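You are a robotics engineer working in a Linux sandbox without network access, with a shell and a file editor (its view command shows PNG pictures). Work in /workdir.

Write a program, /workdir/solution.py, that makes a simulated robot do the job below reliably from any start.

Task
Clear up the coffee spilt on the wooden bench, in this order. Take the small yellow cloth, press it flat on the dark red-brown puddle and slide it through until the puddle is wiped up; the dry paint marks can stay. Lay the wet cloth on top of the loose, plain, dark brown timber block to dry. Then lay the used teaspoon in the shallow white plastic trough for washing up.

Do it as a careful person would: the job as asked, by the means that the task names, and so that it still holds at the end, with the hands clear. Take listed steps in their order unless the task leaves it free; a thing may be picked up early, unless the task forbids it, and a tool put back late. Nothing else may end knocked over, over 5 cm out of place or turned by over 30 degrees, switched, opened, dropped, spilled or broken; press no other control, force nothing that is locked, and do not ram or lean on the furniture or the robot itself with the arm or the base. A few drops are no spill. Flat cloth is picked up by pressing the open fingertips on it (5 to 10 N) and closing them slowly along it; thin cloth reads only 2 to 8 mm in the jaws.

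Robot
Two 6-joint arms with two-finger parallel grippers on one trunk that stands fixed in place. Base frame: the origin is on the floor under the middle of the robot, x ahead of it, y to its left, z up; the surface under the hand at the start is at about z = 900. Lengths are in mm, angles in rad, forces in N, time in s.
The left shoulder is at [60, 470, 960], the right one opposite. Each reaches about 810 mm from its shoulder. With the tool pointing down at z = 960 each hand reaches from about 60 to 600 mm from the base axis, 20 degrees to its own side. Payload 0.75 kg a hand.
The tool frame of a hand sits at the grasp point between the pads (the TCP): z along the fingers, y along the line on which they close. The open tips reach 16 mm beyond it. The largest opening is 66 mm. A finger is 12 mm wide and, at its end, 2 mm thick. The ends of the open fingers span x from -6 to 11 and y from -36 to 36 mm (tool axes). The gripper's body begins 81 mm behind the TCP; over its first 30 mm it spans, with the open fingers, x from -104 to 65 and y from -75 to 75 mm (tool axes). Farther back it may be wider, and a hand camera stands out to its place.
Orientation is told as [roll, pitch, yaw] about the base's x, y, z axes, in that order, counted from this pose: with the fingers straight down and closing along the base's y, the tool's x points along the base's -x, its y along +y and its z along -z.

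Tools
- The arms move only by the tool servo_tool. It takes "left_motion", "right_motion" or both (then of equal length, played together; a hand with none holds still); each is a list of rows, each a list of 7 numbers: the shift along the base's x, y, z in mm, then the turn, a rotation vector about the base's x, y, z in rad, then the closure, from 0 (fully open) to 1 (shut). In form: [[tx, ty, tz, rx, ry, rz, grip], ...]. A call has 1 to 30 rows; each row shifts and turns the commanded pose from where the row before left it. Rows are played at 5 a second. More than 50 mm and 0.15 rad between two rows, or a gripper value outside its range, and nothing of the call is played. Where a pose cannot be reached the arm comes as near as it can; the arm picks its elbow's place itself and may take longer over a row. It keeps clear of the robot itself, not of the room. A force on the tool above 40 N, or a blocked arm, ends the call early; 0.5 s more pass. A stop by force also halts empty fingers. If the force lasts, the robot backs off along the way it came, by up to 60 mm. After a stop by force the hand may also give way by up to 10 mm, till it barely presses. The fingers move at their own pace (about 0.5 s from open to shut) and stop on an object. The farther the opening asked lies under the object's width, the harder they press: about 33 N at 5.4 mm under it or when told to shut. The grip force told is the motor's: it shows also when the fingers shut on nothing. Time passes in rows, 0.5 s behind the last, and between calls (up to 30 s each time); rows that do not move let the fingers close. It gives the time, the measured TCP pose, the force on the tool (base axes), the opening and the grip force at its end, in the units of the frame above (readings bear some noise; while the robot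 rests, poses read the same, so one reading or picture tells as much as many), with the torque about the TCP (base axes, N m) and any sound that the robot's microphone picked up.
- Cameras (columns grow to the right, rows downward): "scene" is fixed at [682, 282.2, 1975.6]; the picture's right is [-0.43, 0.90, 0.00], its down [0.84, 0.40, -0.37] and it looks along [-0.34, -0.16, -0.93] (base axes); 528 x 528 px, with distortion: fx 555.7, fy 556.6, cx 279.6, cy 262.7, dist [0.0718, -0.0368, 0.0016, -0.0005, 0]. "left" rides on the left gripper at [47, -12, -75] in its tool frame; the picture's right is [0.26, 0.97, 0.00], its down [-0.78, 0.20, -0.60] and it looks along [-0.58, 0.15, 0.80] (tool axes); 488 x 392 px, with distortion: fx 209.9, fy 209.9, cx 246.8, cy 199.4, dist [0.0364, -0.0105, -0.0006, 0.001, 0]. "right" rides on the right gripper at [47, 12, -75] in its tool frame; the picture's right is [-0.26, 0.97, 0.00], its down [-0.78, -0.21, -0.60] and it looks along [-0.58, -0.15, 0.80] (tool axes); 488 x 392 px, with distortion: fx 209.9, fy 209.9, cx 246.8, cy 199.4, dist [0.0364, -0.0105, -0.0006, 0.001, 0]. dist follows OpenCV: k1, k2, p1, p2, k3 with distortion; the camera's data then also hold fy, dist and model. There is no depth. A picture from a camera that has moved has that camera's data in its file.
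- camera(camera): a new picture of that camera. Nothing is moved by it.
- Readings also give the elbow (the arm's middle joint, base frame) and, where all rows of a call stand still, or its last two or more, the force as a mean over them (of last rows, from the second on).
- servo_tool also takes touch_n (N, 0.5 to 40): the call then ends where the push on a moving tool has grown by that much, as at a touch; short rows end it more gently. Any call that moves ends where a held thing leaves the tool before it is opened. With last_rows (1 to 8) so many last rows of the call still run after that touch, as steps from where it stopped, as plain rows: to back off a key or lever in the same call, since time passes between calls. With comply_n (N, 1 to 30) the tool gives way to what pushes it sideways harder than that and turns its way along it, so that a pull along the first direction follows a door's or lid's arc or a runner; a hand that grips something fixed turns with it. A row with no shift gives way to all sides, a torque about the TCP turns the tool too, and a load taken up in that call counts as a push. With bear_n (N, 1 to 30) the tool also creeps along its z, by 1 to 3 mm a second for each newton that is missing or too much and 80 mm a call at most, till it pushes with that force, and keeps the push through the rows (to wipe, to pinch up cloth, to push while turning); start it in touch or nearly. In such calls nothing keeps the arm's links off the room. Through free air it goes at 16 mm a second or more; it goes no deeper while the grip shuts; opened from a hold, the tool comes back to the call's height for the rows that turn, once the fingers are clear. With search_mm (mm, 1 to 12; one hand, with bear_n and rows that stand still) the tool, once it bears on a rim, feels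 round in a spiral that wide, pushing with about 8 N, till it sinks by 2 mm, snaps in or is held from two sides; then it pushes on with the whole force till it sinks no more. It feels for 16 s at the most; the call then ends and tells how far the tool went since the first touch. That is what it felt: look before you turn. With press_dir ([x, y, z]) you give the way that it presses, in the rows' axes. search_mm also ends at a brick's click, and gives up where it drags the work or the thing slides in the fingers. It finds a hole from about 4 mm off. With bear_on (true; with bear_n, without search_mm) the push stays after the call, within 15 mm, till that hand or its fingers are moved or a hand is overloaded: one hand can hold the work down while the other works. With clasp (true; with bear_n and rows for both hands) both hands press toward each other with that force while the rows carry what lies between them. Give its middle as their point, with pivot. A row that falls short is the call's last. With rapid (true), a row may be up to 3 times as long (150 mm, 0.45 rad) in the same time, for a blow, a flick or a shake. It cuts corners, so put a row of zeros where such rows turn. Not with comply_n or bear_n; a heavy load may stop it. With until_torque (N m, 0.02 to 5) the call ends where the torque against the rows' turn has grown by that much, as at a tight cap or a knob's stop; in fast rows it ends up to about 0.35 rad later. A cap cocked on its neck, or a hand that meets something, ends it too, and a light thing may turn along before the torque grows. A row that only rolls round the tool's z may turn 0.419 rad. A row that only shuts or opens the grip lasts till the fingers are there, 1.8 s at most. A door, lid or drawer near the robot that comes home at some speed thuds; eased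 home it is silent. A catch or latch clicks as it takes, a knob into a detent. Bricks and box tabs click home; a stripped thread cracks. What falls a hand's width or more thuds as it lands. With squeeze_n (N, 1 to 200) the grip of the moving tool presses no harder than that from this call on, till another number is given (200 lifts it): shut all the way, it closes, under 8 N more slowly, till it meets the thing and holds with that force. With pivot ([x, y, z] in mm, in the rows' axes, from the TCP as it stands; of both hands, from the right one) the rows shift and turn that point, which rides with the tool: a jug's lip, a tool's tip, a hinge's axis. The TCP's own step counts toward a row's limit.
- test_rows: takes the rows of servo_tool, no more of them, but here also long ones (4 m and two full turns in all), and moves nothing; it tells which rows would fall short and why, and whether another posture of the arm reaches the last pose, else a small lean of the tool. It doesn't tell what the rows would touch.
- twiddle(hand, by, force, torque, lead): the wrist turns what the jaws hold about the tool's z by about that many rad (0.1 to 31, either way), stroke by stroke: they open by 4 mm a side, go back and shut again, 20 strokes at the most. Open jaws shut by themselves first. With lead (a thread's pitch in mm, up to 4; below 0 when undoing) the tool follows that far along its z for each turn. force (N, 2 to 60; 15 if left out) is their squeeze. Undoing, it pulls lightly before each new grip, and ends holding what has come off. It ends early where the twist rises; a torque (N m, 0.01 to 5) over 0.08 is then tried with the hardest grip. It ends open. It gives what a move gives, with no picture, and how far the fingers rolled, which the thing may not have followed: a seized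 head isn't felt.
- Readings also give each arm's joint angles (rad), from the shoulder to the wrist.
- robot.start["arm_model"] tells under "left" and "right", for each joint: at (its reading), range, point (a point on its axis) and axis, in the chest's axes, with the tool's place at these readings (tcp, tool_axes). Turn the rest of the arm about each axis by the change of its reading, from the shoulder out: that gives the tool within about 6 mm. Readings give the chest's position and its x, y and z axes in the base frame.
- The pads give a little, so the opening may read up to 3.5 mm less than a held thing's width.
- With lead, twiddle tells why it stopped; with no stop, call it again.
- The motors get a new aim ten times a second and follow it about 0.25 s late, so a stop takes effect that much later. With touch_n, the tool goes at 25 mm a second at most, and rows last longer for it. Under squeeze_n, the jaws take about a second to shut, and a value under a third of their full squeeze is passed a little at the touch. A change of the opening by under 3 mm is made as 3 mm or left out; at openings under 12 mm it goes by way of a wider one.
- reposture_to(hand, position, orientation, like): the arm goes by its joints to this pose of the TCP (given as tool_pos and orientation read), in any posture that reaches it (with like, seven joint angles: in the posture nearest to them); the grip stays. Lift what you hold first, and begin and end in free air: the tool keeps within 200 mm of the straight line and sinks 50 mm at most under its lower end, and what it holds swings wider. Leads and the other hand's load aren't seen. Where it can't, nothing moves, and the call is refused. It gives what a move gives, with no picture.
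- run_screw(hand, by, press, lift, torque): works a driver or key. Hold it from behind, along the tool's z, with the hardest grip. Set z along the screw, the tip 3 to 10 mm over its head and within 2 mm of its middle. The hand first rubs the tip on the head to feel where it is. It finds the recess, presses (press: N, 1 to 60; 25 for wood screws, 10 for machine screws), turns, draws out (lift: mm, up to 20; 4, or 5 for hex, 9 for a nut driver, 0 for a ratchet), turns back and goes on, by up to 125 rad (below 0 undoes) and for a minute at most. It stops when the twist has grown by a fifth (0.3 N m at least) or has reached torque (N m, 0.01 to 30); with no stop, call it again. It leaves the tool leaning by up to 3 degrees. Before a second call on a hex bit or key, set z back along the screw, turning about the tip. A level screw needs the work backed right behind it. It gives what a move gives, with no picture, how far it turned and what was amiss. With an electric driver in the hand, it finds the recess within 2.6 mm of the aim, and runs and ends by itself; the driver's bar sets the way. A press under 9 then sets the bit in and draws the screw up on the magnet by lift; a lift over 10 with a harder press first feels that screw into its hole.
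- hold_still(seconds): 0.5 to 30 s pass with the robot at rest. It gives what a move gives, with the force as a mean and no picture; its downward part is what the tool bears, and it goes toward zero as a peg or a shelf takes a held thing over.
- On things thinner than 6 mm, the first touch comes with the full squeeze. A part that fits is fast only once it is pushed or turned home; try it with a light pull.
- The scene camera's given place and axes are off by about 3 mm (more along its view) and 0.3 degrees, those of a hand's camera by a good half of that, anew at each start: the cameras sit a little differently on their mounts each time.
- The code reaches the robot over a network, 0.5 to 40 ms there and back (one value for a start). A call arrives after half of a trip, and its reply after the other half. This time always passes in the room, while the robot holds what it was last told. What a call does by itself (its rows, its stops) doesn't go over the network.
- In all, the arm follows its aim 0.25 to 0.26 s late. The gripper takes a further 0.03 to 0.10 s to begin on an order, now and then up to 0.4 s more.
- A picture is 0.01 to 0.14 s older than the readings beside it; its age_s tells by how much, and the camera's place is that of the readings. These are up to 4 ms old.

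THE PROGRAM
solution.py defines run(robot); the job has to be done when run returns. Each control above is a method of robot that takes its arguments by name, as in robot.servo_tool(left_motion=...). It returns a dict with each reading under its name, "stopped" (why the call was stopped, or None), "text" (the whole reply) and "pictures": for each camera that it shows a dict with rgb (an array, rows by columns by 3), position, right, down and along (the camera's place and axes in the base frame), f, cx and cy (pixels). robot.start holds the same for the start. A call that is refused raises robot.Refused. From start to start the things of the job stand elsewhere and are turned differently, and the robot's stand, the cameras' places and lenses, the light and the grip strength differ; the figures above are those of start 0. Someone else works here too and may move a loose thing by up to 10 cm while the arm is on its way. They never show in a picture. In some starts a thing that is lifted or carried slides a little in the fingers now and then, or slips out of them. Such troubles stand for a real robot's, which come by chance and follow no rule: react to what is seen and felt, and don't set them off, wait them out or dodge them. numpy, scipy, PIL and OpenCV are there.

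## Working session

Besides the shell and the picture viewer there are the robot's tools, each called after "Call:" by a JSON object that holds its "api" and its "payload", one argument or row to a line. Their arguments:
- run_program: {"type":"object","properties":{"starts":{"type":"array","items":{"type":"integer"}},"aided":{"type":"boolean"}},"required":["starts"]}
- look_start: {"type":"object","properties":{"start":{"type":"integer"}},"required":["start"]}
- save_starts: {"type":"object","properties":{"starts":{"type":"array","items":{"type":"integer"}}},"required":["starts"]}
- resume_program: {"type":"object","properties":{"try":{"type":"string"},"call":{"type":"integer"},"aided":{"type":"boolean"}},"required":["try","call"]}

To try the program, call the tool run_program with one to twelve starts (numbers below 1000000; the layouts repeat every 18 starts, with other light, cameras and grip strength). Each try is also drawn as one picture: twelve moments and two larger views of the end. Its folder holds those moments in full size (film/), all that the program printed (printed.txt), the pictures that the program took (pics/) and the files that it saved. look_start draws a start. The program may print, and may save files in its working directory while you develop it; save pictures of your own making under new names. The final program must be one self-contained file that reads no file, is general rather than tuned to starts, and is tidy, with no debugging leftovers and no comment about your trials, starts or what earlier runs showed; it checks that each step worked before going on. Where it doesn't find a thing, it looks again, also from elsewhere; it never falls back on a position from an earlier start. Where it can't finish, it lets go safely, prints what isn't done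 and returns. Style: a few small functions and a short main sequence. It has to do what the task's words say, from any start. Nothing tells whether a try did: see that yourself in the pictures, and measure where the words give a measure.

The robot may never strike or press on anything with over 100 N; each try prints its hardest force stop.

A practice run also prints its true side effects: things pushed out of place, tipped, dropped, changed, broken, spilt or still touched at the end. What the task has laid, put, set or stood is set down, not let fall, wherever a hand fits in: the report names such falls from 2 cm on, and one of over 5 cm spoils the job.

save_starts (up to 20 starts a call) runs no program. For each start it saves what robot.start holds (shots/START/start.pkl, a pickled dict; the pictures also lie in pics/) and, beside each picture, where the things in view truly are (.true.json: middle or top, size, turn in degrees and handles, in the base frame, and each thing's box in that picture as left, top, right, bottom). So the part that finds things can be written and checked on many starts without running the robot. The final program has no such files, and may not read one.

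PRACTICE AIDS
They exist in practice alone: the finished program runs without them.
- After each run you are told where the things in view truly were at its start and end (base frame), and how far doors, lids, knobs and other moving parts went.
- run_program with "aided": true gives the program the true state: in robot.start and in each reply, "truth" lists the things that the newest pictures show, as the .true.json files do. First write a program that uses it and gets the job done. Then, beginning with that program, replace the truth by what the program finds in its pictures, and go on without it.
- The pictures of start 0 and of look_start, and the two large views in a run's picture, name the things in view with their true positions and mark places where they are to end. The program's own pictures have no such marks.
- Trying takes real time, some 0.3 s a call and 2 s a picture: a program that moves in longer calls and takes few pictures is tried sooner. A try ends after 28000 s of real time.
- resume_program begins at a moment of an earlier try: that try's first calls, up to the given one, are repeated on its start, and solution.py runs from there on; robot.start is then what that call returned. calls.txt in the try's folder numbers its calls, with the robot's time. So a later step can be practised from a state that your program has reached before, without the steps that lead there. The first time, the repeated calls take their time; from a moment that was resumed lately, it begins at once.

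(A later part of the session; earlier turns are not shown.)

View /workdir/dev/m.png

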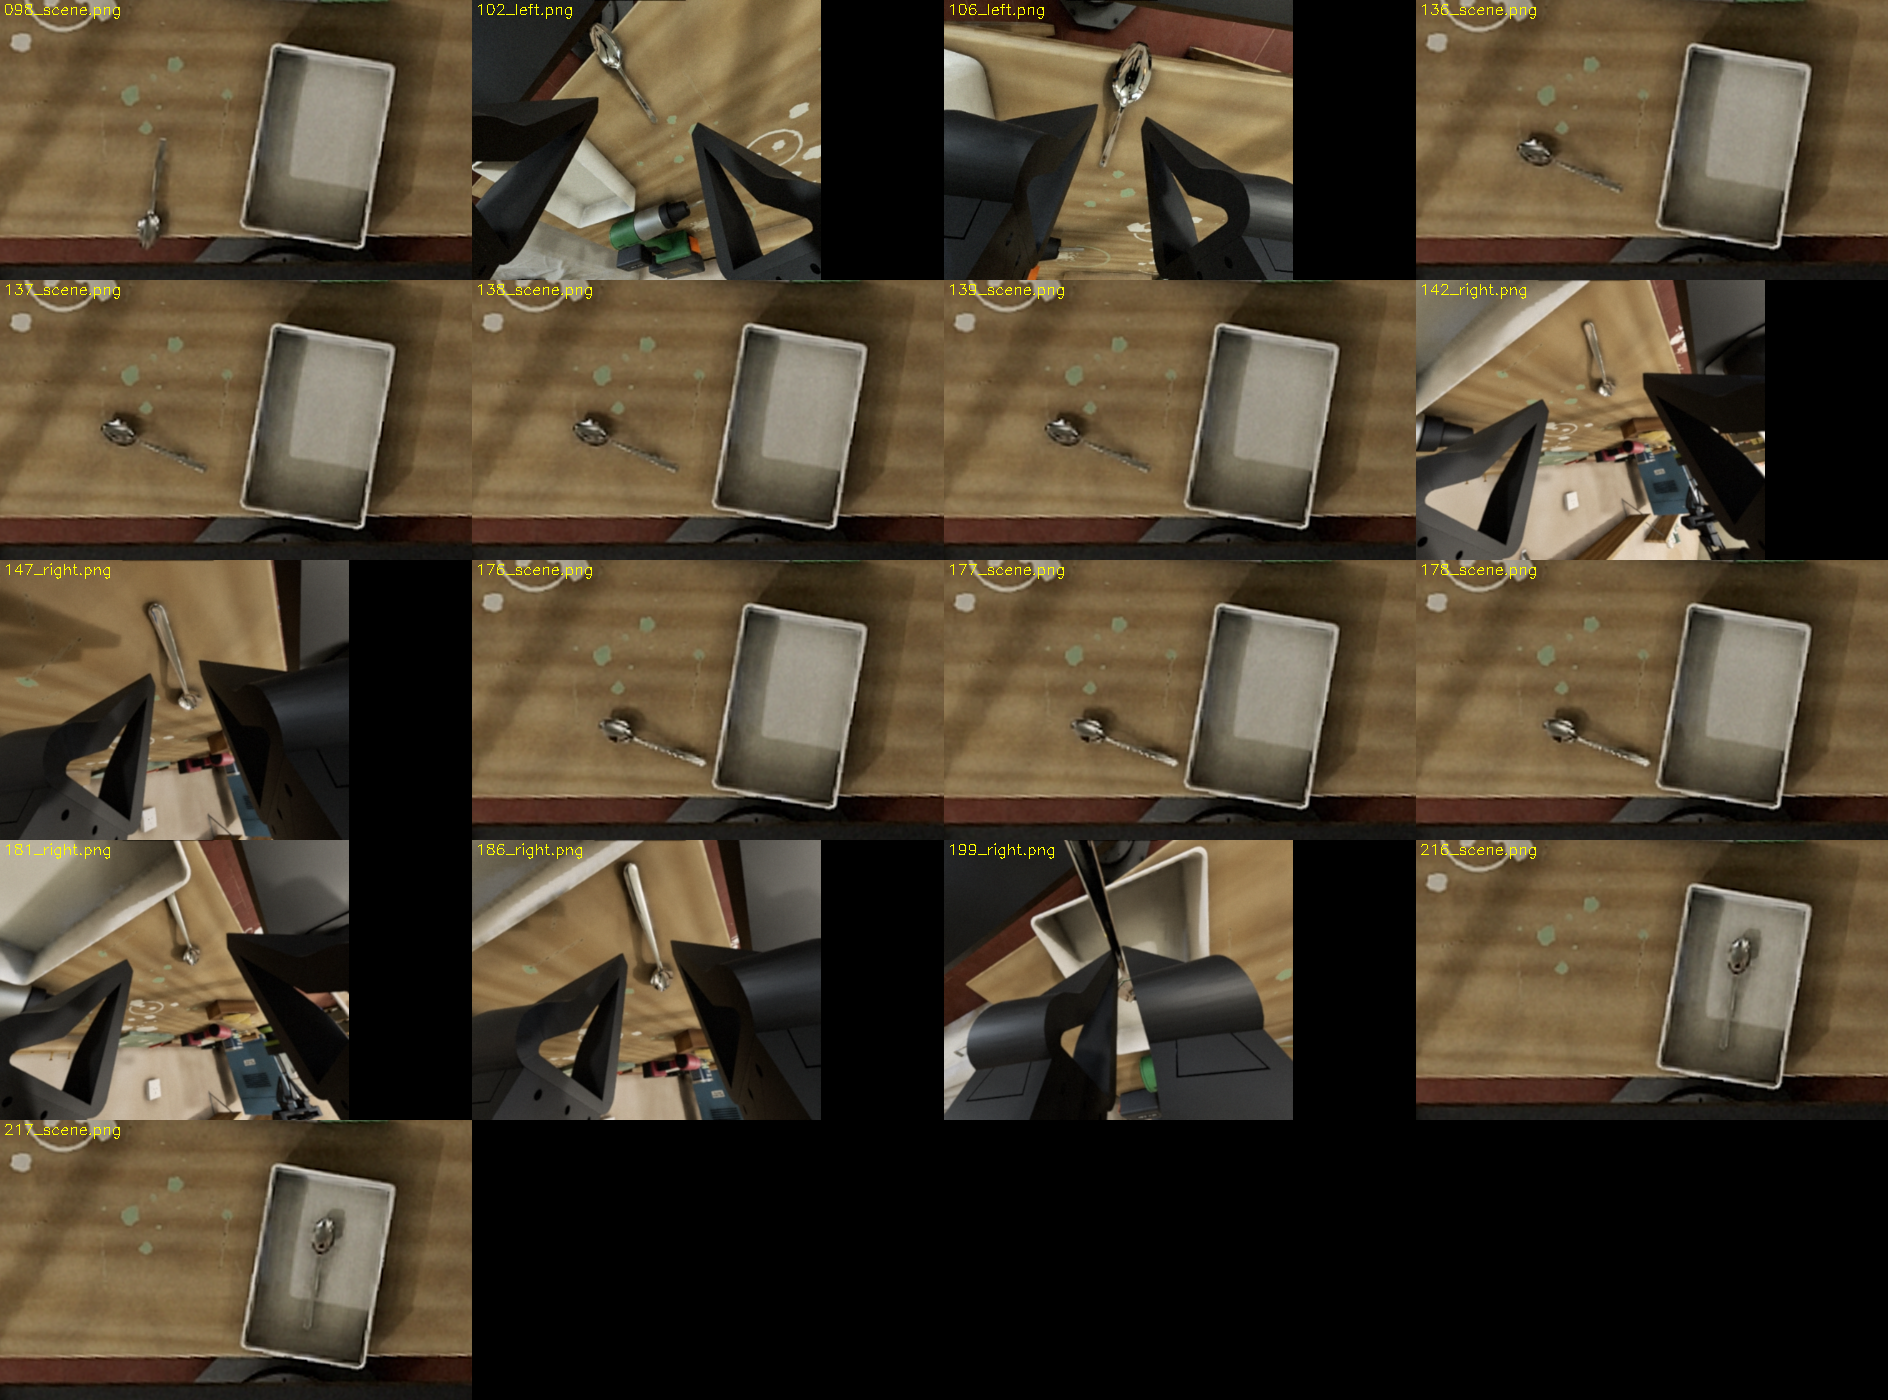

